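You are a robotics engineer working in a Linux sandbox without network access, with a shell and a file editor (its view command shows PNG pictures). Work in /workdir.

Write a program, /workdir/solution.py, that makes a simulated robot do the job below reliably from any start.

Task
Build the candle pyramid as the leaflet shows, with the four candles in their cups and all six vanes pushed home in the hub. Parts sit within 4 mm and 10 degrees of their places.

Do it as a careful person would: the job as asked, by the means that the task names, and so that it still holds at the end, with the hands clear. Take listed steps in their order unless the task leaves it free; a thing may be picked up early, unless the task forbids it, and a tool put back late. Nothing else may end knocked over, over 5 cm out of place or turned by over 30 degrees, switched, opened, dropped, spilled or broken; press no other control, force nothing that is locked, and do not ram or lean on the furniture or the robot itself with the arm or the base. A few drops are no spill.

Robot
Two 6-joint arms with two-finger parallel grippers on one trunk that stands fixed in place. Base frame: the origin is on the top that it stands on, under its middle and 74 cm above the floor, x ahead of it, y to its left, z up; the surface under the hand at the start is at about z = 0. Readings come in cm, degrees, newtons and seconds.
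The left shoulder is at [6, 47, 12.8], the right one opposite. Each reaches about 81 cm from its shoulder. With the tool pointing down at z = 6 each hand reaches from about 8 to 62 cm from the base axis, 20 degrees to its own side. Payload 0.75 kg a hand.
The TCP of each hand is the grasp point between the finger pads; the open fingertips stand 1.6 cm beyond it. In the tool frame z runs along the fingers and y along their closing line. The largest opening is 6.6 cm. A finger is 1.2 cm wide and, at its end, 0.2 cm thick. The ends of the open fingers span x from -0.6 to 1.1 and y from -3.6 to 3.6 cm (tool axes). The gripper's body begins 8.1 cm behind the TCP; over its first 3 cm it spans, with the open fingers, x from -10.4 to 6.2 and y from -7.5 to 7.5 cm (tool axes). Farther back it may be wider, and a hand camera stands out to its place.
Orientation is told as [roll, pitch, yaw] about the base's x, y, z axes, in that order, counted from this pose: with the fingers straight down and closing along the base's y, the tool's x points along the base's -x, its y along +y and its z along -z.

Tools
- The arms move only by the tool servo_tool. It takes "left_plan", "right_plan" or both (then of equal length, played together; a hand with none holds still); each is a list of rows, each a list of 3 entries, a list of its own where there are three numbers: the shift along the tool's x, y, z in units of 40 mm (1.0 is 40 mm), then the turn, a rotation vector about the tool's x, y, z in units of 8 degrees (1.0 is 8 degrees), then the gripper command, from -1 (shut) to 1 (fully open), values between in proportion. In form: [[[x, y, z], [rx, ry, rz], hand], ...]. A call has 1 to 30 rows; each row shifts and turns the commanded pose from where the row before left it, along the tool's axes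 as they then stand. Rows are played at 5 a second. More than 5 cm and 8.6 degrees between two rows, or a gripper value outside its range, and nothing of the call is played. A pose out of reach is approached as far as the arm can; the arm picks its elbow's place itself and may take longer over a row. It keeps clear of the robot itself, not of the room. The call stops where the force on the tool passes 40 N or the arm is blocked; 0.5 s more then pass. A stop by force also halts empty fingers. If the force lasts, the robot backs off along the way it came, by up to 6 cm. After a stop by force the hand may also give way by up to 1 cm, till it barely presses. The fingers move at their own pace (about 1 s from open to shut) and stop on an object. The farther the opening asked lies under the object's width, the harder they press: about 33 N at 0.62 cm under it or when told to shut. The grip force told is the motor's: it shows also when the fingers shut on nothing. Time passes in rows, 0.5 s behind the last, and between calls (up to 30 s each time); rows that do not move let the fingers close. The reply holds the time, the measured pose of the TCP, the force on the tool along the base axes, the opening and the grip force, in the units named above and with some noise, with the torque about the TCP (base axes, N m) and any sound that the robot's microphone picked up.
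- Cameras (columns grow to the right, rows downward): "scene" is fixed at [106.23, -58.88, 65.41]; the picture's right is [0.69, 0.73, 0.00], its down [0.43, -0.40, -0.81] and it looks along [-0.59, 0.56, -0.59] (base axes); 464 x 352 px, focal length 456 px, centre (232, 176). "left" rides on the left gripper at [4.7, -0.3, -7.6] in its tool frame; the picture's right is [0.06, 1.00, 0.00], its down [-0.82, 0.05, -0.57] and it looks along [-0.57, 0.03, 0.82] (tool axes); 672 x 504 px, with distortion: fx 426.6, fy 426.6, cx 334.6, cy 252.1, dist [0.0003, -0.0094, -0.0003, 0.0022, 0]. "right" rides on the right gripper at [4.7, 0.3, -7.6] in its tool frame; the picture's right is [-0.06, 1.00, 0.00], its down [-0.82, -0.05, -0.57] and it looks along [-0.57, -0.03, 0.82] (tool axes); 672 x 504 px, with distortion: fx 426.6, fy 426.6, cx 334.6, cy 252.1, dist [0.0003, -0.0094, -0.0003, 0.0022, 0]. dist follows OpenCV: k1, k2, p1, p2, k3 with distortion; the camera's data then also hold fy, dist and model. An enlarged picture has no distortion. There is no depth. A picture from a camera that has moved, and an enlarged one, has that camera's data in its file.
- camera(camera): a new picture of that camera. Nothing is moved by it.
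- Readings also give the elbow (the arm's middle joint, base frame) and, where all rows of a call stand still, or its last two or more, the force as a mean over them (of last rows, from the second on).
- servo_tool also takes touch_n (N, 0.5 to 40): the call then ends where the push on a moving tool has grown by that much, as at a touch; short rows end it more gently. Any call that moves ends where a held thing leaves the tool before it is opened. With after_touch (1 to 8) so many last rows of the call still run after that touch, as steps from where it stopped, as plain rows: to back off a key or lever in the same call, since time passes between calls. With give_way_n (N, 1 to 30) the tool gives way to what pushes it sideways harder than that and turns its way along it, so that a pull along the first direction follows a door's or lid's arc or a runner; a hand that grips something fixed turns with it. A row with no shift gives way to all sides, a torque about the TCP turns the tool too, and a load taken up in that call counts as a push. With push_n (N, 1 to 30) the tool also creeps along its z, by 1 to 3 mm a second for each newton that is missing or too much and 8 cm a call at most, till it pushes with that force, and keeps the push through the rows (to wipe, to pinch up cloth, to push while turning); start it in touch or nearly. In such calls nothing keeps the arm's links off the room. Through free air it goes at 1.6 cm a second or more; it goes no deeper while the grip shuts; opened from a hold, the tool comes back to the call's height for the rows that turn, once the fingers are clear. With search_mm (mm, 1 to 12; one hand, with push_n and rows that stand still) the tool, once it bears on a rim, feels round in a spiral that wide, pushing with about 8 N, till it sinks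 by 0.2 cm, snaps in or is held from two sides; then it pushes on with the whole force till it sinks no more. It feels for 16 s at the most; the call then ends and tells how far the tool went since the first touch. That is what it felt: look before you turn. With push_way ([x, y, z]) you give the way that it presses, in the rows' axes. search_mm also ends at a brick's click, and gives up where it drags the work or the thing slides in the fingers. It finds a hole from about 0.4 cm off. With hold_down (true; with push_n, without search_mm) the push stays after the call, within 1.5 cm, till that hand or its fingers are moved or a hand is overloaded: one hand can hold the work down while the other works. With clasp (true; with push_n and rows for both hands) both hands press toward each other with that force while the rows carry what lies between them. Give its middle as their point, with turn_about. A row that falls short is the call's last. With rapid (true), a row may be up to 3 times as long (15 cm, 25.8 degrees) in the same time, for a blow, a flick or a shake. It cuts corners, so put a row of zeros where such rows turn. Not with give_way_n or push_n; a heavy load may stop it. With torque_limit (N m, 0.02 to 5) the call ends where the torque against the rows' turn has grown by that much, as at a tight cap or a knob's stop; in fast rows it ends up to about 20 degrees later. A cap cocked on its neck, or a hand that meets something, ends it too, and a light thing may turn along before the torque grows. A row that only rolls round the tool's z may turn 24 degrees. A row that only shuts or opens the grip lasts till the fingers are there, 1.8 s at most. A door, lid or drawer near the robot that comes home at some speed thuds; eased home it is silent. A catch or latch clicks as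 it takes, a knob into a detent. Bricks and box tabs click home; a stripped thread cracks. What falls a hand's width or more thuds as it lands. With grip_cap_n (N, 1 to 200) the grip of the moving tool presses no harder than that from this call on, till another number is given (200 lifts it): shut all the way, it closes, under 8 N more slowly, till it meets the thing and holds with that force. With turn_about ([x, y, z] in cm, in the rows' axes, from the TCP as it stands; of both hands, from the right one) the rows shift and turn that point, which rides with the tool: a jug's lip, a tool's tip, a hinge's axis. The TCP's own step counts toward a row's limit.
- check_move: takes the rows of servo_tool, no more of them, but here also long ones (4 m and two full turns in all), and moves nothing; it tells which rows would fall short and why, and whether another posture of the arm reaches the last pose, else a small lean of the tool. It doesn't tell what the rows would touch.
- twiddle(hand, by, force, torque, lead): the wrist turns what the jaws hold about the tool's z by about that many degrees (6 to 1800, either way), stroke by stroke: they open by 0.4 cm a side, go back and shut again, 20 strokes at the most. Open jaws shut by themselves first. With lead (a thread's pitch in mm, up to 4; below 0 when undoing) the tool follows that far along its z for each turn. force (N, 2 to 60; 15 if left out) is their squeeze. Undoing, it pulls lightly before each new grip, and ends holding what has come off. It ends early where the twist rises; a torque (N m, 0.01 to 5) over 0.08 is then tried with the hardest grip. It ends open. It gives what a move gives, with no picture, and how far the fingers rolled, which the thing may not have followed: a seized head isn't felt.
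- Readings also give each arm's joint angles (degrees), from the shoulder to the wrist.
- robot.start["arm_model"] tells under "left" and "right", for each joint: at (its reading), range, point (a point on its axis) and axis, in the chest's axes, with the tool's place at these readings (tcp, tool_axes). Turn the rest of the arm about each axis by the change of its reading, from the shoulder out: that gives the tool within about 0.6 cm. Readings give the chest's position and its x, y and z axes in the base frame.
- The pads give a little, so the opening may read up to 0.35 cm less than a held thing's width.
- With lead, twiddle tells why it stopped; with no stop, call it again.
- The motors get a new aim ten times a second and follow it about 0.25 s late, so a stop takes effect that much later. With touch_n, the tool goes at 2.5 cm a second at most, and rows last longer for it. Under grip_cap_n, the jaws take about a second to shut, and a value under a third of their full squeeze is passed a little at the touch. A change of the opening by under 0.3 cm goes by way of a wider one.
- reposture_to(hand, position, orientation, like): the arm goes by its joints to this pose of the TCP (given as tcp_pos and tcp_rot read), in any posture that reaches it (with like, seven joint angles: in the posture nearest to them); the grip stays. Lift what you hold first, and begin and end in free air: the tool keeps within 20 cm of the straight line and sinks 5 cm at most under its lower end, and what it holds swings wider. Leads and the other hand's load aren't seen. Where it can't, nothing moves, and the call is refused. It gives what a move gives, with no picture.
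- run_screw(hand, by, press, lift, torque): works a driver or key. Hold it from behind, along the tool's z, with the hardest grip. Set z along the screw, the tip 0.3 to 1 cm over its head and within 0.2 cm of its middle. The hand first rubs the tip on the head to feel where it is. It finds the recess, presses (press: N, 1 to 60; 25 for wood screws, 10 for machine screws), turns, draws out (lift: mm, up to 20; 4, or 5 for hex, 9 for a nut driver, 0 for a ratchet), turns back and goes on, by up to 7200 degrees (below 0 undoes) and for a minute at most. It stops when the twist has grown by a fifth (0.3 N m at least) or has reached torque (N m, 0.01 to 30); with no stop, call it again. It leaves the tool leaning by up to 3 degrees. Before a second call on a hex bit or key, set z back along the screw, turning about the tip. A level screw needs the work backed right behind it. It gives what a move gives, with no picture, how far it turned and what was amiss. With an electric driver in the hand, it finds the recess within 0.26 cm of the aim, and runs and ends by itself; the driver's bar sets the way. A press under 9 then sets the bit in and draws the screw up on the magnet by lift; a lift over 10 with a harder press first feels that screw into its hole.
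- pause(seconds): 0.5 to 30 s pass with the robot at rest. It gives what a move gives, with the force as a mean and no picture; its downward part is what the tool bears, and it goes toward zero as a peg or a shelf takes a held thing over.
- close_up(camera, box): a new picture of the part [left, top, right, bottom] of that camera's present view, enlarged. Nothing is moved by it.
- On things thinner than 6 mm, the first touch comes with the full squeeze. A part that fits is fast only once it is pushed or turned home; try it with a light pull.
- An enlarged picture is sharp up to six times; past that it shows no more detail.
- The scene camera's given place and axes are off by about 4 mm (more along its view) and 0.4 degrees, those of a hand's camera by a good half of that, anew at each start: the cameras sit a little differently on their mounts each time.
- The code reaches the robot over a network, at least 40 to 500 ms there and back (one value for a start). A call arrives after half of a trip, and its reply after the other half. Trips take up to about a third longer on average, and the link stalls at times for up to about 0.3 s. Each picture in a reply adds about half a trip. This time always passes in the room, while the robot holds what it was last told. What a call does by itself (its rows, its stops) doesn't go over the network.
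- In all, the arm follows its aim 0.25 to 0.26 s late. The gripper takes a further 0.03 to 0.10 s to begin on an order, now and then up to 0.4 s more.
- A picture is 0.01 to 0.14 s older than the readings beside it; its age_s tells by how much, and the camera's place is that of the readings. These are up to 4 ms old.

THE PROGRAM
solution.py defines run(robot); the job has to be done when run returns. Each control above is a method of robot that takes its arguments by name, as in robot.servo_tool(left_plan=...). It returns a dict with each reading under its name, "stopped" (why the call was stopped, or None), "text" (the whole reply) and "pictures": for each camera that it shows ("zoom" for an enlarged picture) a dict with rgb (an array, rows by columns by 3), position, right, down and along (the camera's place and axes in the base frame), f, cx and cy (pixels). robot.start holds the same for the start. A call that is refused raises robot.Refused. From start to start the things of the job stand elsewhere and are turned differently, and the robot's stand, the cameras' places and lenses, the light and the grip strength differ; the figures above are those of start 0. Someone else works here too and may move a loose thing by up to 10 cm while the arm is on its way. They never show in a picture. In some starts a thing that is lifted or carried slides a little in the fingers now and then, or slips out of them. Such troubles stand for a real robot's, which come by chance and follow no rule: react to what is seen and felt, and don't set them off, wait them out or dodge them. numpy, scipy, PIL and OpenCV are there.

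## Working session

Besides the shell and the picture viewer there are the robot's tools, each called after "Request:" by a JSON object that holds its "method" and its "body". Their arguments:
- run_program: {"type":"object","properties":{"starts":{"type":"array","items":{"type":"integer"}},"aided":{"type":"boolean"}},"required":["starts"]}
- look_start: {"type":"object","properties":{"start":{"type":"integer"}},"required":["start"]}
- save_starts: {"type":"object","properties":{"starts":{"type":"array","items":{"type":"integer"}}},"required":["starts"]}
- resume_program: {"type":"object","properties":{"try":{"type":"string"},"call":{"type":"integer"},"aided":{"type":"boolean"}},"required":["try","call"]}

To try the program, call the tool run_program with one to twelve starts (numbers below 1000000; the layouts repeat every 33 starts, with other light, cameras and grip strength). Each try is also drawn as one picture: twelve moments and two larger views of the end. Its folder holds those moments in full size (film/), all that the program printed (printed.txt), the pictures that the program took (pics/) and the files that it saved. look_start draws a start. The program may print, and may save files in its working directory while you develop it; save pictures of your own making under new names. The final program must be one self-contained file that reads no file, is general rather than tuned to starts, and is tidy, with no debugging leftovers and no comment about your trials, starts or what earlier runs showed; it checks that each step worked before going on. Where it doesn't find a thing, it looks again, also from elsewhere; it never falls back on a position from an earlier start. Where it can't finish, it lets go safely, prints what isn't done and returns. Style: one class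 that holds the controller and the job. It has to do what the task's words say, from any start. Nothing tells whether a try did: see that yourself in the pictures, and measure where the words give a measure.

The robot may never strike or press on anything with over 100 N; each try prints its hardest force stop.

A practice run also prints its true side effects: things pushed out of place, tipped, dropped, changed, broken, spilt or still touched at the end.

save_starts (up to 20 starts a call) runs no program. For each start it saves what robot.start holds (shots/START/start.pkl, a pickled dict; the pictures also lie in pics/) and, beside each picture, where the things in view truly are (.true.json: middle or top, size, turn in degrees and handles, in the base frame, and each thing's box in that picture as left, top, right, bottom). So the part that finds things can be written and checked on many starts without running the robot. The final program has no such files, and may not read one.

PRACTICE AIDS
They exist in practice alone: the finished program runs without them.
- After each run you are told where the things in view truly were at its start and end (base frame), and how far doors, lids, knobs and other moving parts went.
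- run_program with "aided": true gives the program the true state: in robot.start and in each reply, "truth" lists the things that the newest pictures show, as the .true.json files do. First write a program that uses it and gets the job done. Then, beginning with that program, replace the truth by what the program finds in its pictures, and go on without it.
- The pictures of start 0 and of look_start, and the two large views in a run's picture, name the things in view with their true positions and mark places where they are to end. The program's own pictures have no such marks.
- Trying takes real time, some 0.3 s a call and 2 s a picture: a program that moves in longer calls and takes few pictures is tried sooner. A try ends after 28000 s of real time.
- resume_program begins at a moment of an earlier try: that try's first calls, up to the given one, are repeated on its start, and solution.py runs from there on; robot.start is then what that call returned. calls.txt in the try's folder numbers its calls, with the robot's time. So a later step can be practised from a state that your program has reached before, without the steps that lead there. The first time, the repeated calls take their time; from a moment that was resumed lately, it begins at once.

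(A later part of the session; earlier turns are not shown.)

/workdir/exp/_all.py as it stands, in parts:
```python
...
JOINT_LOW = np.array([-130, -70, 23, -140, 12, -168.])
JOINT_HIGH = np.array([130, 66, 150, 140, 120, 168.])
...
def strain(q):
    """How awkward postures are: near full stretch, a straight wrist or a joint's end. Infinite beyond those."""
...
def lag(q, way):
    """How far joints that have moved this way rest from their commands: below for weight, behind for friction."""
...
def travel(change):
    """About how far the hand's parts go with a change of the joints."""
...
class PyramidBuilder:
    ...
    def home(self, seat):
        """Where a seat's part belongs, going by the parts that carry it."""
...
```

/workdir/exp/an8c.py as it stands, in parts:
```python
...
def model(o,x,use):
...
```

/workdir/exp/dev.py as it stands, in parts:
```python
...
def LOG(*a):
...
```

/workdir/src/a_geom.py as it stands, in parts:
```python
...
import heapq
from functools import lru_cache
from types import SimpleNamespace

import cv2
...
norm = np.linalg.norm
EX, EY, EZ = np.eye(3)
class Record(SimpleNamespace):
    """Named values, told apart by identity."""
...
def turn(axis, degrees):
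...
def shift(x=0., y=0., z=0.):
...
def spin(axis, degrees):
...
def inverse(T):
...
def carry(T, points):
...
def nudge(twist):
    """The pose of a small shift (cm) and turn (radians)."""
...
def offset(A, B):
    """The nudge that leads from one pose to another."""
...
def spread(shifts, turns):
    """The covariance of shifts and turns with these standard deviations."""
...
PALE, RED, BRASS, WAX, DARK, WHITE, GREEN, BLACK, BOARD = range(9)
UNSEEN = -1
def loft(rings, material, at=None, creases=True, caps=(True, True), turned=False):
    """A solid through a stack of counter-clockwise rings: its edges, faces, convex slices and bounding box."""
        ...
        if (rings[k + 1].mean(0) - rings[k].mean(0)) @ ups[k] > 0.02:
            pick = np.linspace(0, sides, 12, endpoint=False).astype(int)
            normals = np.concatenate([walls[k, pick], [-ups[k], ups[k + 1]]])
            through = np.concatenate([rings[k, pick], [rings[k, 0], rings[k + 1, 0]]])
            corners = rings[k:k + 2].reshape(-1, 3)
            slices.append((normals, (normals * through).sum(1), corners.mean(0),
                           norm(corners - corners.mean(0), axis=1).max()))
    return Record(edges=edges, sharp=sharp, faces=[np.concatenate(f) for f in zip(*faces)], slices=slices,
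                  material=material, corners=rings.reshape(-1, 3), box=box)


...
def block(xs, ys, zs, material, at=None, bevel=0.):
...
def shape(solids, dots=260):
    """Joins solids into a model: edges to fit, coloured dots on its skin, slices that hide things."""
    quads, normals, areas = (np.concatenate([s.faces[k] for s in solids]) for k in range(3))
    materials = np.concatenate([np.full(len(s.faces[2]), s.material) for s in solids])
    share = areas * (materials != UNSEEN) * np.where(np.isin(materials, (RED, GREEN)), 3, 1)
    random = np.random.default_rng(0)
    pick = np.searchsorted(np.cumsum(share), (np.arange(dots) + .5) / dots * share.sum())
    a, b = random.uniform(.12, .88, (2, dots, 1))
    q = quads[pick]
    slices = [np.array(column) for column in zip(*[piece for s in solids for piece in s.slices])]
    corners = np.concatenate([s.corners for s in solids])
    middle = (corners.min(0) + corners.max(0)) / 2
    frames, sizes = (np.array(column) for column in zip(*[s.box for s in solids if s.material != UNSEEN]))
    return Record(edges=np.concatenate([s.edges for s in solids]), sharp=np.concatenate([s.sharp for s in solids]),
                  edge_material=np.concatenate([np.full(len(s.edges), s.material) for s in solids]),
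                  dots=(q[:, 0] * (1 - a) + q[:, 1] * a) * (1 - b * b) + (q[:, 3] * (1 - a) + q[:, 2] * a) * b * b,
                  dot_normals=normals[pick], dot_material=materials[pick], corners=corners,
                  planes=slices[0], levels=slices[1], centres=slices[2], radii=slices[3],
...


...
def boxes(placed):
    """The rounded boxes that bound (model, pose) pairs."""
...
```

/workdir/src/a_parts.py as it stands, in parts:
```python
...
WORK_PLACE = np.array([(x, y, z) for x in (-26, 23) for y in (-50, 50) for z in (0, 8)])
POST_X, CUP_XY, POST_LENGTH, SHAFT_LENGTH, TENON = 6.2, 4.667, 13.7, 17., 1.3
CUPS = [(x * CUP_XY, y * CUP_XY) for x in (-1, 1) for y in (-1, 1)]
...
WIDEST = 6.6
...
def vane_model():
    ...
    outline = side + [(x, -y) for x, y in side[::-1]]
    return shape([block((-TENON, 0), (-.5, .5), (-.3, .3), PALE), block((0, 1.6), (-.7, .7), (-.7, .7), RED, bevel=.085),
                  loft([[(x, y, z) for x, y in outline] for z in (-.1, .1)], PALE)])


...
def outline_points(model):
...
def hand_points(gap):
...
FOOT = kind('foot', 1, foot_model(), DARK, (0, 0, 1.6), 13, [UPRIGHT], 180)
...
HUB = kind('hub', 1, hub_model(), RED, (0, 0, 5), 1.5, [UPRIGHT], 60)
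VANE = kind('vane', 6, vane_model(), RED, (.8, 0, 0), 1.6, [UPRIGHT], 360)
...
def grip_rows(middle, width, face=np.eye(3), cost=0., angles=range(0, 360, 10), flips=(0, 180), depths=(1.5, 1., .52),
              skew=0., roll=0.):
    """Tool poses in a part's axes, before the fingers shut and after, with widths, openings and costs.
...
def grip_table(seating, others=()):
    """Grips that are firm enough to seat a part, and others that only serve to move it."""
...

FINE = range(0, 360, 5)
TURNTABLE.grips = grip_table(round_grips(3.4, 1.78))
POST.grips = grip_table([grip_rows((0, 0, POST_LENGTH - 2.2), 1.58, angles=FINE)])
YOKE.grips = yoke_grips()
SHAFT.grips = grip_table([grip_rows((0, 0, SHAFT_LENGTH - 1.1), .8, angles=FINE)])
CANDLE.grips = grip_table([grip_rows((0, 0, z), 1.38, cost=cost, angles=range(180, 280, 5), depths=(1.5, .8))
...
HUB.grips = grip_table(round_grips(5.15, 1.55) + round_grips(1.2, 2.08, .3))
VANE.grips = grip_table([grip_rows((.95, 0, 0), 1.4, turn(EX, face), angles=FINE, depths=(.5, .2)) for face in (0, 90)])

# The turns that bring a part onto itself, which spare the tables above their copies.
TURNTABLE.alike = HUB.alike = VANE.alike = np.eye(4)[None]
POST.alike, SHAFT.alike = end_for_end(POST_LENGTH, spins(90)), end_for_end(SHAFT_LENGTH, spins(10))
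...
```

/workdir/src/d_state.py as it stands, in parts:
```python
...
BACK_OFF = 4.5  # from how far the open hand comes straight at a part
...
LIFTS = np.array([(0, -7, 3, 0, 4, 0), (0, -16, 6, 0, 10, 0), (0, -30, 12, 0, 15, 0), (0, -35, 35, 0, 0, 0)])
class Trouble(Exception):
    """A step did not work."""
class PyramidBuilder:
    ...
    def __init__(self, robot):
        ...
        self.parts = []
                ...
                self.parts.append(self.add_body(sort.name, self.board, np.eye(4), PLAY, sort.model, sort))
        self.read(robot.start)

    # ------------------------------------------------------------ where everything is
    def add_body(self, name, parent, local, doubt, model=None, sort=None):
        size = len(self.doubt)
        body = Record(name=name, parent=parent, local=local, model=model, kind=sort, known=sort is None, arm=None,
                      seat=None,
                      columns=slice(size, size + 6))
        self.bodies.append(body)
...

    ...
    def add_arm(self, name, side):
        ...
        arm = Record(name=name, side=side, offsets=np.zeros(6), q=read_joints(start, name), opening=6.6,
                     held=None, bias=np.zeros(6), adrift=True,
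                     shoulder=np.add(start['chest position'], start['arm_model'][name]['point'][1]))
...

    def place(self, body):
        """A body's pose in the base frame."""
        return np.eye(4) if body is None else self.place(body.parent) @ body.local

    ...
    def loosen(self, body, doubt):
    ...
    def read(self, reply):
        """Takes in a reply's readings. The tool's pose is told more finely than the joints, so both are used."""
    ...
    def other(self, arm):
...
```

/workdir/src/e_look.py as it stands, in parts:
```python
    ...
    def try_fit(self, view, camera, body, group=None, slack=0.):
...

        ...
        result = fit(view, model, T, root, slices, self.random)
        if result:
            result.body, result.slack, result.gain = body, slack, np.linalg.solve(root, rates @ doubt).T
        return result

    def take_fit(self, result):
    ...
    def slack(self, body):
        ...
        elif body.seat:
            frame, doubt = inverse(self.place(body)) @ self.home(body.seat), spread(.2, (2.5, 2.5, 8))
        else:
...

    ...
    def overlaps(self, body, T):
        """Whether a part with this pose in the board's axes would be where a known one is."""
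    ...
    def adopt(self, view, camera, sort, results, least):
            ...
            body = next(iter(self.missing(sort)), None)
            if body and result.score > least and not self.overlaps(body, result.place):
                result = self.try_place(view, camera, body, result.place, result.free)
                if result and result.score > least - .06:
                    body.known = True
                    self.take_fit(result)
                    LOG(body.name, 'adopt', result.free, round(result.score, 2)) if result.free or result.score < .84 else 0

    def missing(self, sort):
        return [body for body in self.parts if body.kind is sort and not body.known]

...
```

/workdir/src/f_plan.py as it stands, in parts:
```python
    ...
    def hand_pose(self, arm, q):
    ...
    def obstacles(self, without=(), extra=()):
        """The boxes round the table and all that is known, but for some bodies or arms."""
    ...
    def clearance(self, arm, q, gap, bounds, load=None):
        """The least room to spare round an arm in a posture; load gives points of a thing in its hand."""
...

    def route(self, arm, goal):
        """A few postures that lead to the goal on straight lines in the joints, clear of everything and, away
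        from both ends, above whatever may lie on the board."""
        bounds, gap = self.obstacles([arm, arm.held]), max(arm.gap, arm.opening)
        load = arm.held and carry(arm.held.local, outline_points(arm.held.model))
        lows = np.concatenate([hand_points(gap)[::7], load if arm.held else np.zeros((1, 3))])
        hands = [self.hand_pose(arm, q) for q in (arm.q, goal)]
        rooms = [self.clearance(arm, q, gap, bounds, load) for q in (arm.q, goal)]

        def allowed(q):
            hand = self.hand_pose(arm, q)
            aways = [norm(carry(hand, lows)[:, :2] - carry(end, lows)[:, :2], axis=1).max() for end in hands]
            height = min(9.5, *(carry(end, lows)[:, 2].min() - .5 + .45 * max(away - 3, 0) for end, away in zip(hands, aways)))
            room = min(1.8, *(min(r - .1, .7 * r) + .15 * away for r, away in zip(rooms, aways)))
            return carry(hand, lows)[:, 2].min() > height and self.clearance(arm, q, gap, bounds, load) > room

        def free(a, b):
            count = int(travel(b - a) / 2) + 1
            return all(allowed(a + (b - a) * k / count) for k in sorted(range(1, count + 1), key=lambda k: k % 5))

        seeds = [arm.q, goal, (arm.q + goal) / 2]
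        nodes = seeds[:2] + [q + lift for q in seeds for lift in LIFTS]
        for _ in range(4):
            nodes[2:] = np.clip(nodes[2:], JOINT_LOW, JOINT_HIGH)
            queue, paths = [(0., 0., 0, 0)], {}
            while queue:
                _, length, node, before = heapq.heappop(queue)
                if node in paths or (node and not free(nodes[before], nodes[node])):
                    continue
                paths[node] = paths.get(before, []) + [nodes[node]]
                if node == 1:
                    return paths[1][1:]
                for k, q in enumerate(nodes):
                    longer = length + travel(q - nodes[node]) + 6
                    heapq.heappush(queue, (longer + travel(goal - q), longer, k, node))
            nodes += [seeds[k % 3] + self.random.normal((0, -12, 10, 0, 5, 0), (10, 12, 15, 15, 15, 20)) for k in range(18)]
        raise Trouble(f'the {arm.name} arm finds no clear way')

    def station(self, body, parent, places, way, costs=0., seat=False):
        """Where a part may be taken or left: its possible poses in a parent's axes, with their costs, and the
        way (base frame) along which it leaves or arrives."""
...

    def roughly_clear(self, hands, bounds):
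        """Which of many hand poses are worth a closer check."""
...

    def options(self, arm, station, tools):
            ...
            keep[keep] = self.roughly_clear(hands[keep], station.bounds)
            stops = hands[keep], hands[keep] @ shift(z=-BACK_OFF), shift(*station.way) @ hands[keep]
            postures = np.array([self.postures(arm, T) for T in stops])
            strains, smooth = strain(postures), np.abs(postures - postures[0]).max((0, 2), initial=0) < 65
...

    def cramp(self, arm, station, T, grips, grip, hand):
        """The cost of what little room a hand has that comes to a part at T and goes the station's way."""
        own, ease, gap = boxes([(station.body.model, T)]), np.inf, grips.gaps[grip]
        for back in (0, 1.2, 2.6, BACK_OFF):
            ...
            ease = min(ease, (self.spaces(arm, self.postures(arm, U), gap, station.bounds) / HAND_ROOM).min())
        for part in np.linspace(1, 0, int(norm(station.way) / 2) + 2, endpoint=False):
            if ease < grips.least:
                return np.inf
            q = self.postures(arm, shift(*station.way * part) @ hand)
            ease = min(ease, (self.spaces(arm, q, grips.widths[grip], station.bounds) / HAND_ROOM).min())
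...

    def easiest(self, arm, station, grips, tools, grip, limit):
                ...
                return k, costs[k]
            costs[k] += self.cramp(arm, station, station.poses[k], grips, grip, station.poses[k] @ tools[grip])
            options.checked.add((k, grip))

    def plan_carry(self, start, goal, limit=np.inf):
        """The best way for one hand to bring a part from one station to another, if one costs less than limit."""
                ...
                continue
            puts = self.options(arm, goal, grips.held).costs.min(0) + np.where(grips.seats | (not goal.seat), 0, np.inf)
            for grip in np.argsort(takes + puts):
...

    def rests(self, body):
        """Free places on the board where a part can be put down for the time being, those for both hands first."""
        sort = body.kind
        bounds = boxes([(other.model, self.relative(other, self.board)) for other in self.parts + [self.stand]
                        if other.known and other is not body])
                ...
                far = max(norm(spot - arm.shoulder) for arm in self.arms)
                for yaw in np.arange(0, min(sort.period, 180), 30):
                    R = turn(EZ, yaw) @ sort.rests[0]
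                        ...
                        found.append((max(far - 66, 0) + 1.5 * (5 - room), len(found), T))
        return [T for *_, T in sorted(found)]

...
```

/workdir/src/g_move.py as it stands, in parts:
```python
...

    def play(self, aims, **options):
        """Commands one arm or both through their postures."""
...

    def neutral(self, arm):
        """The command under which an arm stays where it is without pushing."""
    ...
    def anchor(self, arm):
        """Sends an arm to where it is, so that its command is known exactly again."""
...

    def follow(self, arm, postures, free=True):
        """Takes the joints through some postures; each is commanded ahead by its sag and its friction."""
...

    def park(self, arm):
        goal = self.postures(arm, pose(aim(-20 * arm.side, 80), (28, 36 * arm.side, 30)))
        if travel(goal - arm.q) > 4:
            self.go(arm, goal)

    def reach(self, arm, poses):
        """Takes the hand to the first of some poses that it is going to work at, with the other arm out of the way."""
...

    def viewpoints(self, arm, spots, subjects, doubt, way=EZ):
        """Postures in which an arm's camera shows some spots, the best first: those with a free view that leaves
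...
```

```bash
cd /workdir; cp -r src src_v1; python3 - <<'EOF'
import re
def sub(path, a, b, n=1):
    s=open(path).read(); assert s.count(a)>=1, (path,a); open(path,'w').write(s.replace(a,b) if n==0 else s.replace(a,b,n))
g='src/a_geom.py'
sub(g,"corners=rings.reshape(-1, 3), box=box)","corners=rings.reshape(-1, 3), boxes=[box])")
sub(g,"zip(*[s.box for s in solids if s.material != UNSEEN]))","zip(*[b for s in solids if s.material != UNSEEN for b in s.boxes]))")
p='src/a_parts.py'
sub(p,"""    return shape([block((-TENON, 0), (-.5, .5), (-.3, .3), PALE), block((0, 1.6), (-.7, .7), (-.7, .7), RED, bevel=.085),
                  loft([[(x, y, z) for x, y in outline] for z in (-.1, .1)], PALE)])
""","""    blade = loft([[(x, y, z) for x, y in outline] for z in (-.1, .1)], PALE)
    blade.boxes = [block((x, 7.68), (-y, y), (-.1, .1), PALE).boxes[0] for x, y in ((1.6, .8), (2.3, 1.1), (3, 1.5))]
    return shape([block((-TENON, 0), (-.5, .5), (-.3, .3), PALE), block((0, 1.6), (-.7, .7), (-.7, .7), RED, bevel=.085), blade])
""")
sub(p,"POST_X, CUP_XY, POST_LENGTH, SHAFT_LENGTH, TENON = 6.2, 4.667, 13.7, 17., 1.3","POST_X, CUP_XY, POST_LENGTH, SHAFT_LENGTH, TENON, HUB_BORE = 6.2, 4.667, 13.7, 17., 1.3, 2.4")
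sub(p,"FINE = range(0, 360, 5)\n",'''def vane_grips():
    """On the collar: short of the hub's mouth and, where the fingers lie low over the blade, short of its neck."""
    def rows(slope, face=0):
        tip = np.interp(slope, (40, 90, 140), (.52, .85, .7)), 0, np.interp(abs(slope - 90), (0, 30, 50), (-.45, -.2, 0))
        return grip_rows(turn(EX, face) @ tip, 1.4, turn(EX, face), max(55 - slope, 0) / 30, [270 - slope], depths=(0,))
    return grip_table([rows(slope) for slope in range(35, 101, 5)],
                      [rows(slope) for slope in range(105, 141, 5)] + [rows(slope, 90) for slope in range(40, 141, 10)])


FINE = range(0, 360, 5)
''')
sub(p,"SHAFT.grips = grip_table([grip_rows((0, 0, SHAFT_LENGTH - 1.1), .8, angles=FINE)])",
"""SHAFT.grips = grip_table([grip_rows((0, 0, SHAFT_LENGTH - 1.1), .8, cost=cost, angles=FINE, depths=depths)
                          for cost, depths in ((0, (1.5, 1., .52)), (2, (.25, .05, -.12)))])""")
sub(p,"VANE.grips = grip_table([grip_rows((.95, 0, 0), 1.4, turn(EX, face), angles=FINE, depths=(.5, .2)) for face in (0, 90)])","VANE.grips = vane_grips()")
sub(p,"TURNTABLE.alike = HUB.alike = VANE.alike = np.eye(4)[None]","TURNTABLE.alike = HUB.alike = np.eye(4)[None]\nVANE.alike = np.array([np.eye(4), spin(EX, 180)])")

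d='src/d_state.py'
sub(d,"""known=sort is None, arm=None,
                      seat=None,
                      columns=slice(size, size + 6))""","""known=sort is None, arm=None,
                      seat=None, failures=0, columns=slice(size, size + 6))""")
sub(d,"""        self.read(robot.start)
""","""        self.foot, self.hub = (self.of_kind(sort)[0] for sort in (FOOT, HUB))
        self.seats, self.refuted, self.prepared = [], [], []
        self.read(robot.start)
""")
sub(d,"""    def place(self, body):
""","""    def of_kind(self, sort):
        return [body for body in self.parts if body.kind is sort]

    def place(self, body):
""")
sub(d,"held=None, bias=np.zeros(6), adrift=True,","held=None, release=WIDEST, bias=np.zeros(6), adrift=True,")

e='src/e_look.py'
sub(e,"return [body for body in self.parts if body.kind is sort and not body.known]","return [body for body in self.of_kind(sort) if not body.known]")
sub(e,"""            if body and result.score > least and not self.overlaps(body, result.place):
""","""            refuted = any(was is sort and by is camera and norm(carry(result.place, sort.model.middle) - place) < 2
                          for was, by, place in self.refuted)
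            if body and result.score > least and not refuted and not self.overlaps(body, result.place):
""")
sub(e,"""                    body.known = True
""","""                    body.known, body.finder = True, camera
""")
sub(d,"seat=None, failures=0,","seat=None, finder=None, failures=0,")
sub(e,"""            self.take_fit(result)
            self.loosen(body, spread((.3, .3, 0), (0, 0, .3)))
""","""            if result:
                self.take_fit(result)
                self.loosen(body, spread((.3, .3, 0), (0, 0, .3)))
""")
sub(e,"frame, doubt = inverse(self.place(body)) @ self.home(body.seat), spread(.2, (2.5, 2.5, 8))",
      "frame, doubt = inverse(self.place(body)) @ self.home(body.seat), body.seat.play")

f='src/f_plan.py'
s=open(f).read()
a=s.index("    def route(self, arm, goal):"); b=s.index("    def roughly_clear(")
s=s[:a]+'''    def route(self, arm, goal):
        """A few postures that lead to the goal on straight lines in the joints, clear of everything and, away
        from both ends, above whatever may lie on the board. None if there are none."""
        bounds, gap = self.obstacles([arm, arm.held]), max(arm.gap, arm.opening)
        load = arm.held and carry(arm.held.local, outline_points(arm.held.model))
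        lows = np.concatenate([hand_points(gap)[::7], load if arm.held else np.zeros((1, 3))])
        hands = [self.hand_pose(arm, q) for q in (arm.q, goal)]
        ends = [carry(hand, lows) for hand in hands]
        rooms = [self.clearance(arm, q, gap, bounds, load) for q in (arm.q, goal)]

        def allowed(q, care):
            points = carry(self.hand_pose(arm, q), lows)
            aways = [norm((points - end)[:, :2], axis=1).max() for end in ends]
            height = min(9.5, *(end[:, 2].min() - .5 + .45 * care * max(away - 3, 0) for end, away in zip(ends, aways)))
            room = min(1.8 * care, *(min(r - .1, .7 * care * r) + .15 * care * away for r, away in zip(rooms, aways)))
            return points[:, 2].min() > height and self.clearance(arm, q, gap, bounds, load) > room

        def free(a, b, care):
            count = int(travel(b - a) / 2) + 1
            return all(allowed(a + (b - a) * k / count, care) for k in sorted(range(1, count + 1), key=lambda k: k % 5))

        seeds = [arm.q, goal, (arm.q + goal) / 2]
        raised = [shift(z=up) @ hand @ shift(z=-back) for hand in hands for up, back in ((5, 0), (11, 0), (3, 6))]
        nodes = seeds[:2] + [np.clip(q + lift, JOINT_LOW, JOINT_HIGH) for q in seeds for lift in LIFTS]
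        nodes += [q for q in self.postures(arm, np.array(raised)) if np.isfinite(strain(q))]
        for care in (1, 1, .7, .45):
            queue, paths = [(0., 0., 0, 0)], {}
            while queue:
                _, length, node, before = heapq.heappop(queue)
                if node in paths or (node and not free(nodes[before], nodes[node], care)):
                    continue
                paths[node] = paths.get(before, []) + [nodes[node]]
                if node == 1:
                    return paths[1][1:]
                for k, q in enumerate(nodes):
                    longer = length + travel(q - nodes[node]) + 6
                    heapq.heappush(queue, (longer + travel(goal - q), longer, k, node))
            LOG('route is hard', arm.name, care, np.array(rooms), len(paths))
            strays = self.random.normal((0, -12, 10, 0, 5, 0), (10, 12, 15, 15, 15, 20), (6, 3, 6))
            nodes += list(np.clip(seeds + strays, JOINT_LOW, JOINT_HIGH).reshape(-1, 6))
        return None

    def station(self, body, parent, places, ways, costs=0., without=(), extra=()):
        """Where a part may be taken or left: its possible poses in a parent's axes, with their costs and the
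        ways (base frame) along which it leaves or arrives."""
        return Record(body=body, places=places, poses=self.place(parent) @ places, seats=None, options={},
                      ways=np.broadcast_to(ways, (len(places), 3)), costs=np.broadcast_to(costs, len(places)),
                      bounds=self.obstacles([body, *self.arms, *without], extra))

'''+s[b:]
s=s.replace("""            stops = hands[keep], hands[keep] @ shift(z=-BACK_OFF), shift(*station.way) @ hands[keep]
""","""            stops = hands[keep], hands[keep] @ shift(z=-BACK_OFF), hands[keep]
            stops[2][:, :3, 3] += station.ways[ks[keep]]
""")
s=s.replace('''    def cramp(self, arm, station, T, grips, grip, hand):
        """The cost of what little room a hand has that comes to a part at T and goes the station's way."""
''','''    def cramp(self, arm, station, k, grips, grip, hand):
        """The cost of what little room a hand has that comes to a part at one pose of a station and goes its way."""
        T, way = station.poses[k], station.ways[k]
''')
s=s.replace("int(norm(station.way) / 2) + 2","int(norm(way) / 2) + 2").replace("shift(*station.way * part)","shift(*way * part)")
s=s.replace("self.cramp(arm, station, station.poses[k], grips","self.cramp(arm, station, k, grips")
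s=s.replace("(not goal.seat)","(not goal.seats)")
s=s.replace("""    def rests(self, body):
        \"\"\"Free places on the board where a part can be put down for the time being, those for both hands first.\"\"\"
        sort = body.kind
""","""    def rests(self, body, extra=()):
        \"\"\"Stations on the board where a part can be put down for the time being, those for both hands first.\"\"\"
        sort = body.kind
""")
s=s.replace("np.arange(0, min(sort.period, 180), 30)","np.arange(0, sort.period if sort is VANE else min(sort.period, 180), 30)")
a=s.index("        return [T for *_, T in sorted(found)]")
s=s[:a]+'''        for *_, T in sorted(found)[:150]:
            yield self.station(body, self.board, T @ sort.alike, (0, 0, 3), extra=extra)

    def plan_relay(self, start, goal, limit, extra=()):
        """The move that brings a part to a place with a better grip for its goal, if both moves cost less than limit."""
        plan = None
        for count, rest in enumerate(self.rests(start.body, extra)):
            if limit < 1.5 or count > np.interp(limit, (3, 5, 10), (4, 25, 150)):
                break
            second = self.plan_carry(rest, goal, limit)
            first = second and self.plan_carry(start, rest, limit - second.cost)
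            if first:
                plan, plan.then, limit = first, second, first.cost + second.cost - .3
        return plan
'''
open(f,'w').write(s)

m='src/g_move.py'
s=open(m).read()
a=s.index("    def play(self"); b=s.index("    def neutral(")
s=s[:a]+'''    def play(self, arm, aims, **options):
        """Commands an arm through some postures, and notices if it is stopped or loses what it holds."""
        if arm.adrift:
            self.anchor(arm)
        rows = self.rows(arm, aims)
        for first in range(0, len(rows), 30):
            arm.adrift = True
            stopped = self.read(self.robot.servo_tool(**{arm.name + '_plan': rows[first:first + 30]}, **options))['stopped']
            arm.adrift = bool(stopped)
            self.feel_loads()
            if stopped:
                raise Trouble(f'a move was stopped: {stopped}')

    def feel_loads(self):
        for arm in self.arms:
            if arm.held and arm.gap < .35:
                body, arm.held = arm.held, None
                self.lose(body)
                raise Trouble(f'the {body.name} slipped out of the fingers')

'''+s[b:]
a=s.index("    def follow(self"); b=s.index("    def park(")
s=s[:a]+'''    def follow(self, arm, postures, learning=.15):
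        """Takes the joints through some postures; each is commanded ahead by its sag and its friction. A share of
        what is missed at the end goes into later commands."""
        aims, reached, way = [], arm.q, np.zeros(6)
        for q in postures:
            moves = np.abs(q - reached) > .06
            way, reached = np.where(moves, np.sign(q - reached), way), np.where(moves, q, reached)
            aims.append(q - lag(q, way) - arm.bias)
        self.play(arm, aims)
        arm.bias += learning * np.clip(arm.q - reached, -1, 1)

    def go(self, arm, goal, insist=True):
        """Takes an arm to a posture by a clear way; if need be, the other arm is parked first."""
        path = self.route(arm, goal) if np.isfinite(goal).all() else None
        if path is None and insist and not self.other(arm).held:
            self.park(self.other(arm), insist=False)
            return self.go(arm, goal, insist=False)
        if path is None:
            raise Trouble(f'the {arm.name} arm finds no clear way')
        postures = []
        for a, b in zip([arm.q] + path, path):
            steps = np.linspace(0, 1, int(travel(b - a) / 2.7) + 4)[1:, None]
            postures += list(a + (b - a) * (steps - .12 * np.sin(2 * np.pi * steps)))
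        self.follow(arm, postures)

    def trace(self, arm, poses, learning=.15):
        """Takes the hand through some poses that lie near each other."""
        postures = self.postures(arm, np.array(poses))
        if not ((np.abs(np.diff(postures, axis=0, prepend=[arm.q])) < 25).all()
                and (postures > JOINT_LOW - 9).all() and (postures < JOINT_HIGH + 4).all()):
            raise Trouble(f'the {arm.name} arm cannot go straight there')
        self.follow(arm, postures, learning)

    def slide(self, arm, T, step=.8, learning=.15):
        """Takes the hand to a pose on a straight line."""
        start = self.place(arm.hand)
        whole = offset(start, T)
        parts = np.linspace(0, 1, int(max(norm(whole[:3]), 12 * norm(whole[3:])) / step) + 2)[1:]
        self.trace(arm, [start @ nudge(whole * part) for part in parts], learning)

    def home_in(self, arm, T, back, points, across, within, tries=3):
        """Takes the hand to a pose, again and again from a little way back, till some of its points are no
        farther off than within; across weighs the directions."""
        for count in range(tries):
            if count:
                self.slide(arm, shift(*back) @ T, learning=0)
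            self.slide(arm, T, .4, learning=.5 / (1 + count / 2))
            misses = (carry(self.place(arm.hand), points) - carry(T, points)) @ across
            LOG('  home_in', misses[0])
            if norm(misses, axis=1).max() < within:
                break

    def set_fingers(self, arm, opening, force=200):
        if arm.adrift:
            self.anchor(arm)
        arm.opening = opening
        self.play(arm, [arm.aim], grip_cap_n=force)

'''+s[b:]
s=s.replace("    def park(self, arm):","    def park(self, arm, insist=True):").replace("""> 4:
            self.go(arm, goal)
""","""> 4:
            self.go(arm, goal, insist)
""")
s=s.replace("    def viewpoints(self, arm, spots, subjects, doubt, way=EZ):","    def viewpoints(self, arm, spots, subjects, doubt=np.eye(3), way=EZ):")
s+='''
    def observe(self, arm, tried, *wanted):
        """Takes an arm to the best of its viewpoints that it has not tried yet. False if there is none."""
        fresh = (q for q in self.viewpoints(arm, *wanted) if all(travel(q - old) > 10 for old in tried))
        for q in islice(fresh, 4):
            tried.append(q)
            if travel(q - arm.q) < 4:
                return True
            if self.route(arm, q):
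                self.go(arm, q, insist=False)
                return True
        return False
'''
open(m,'w').write(s)
sub(g,"from functools import lru_cache\n","from functools import lru_cache\nfrom itertools import islice, product\n")
EOF
grep -n "STIFFNESS" src/*.py
```

```text
src/a_kin.py:9:STIFFNESS = np.array([43, 175, 200, 10, 40, 10.])  # N m for a radian
```

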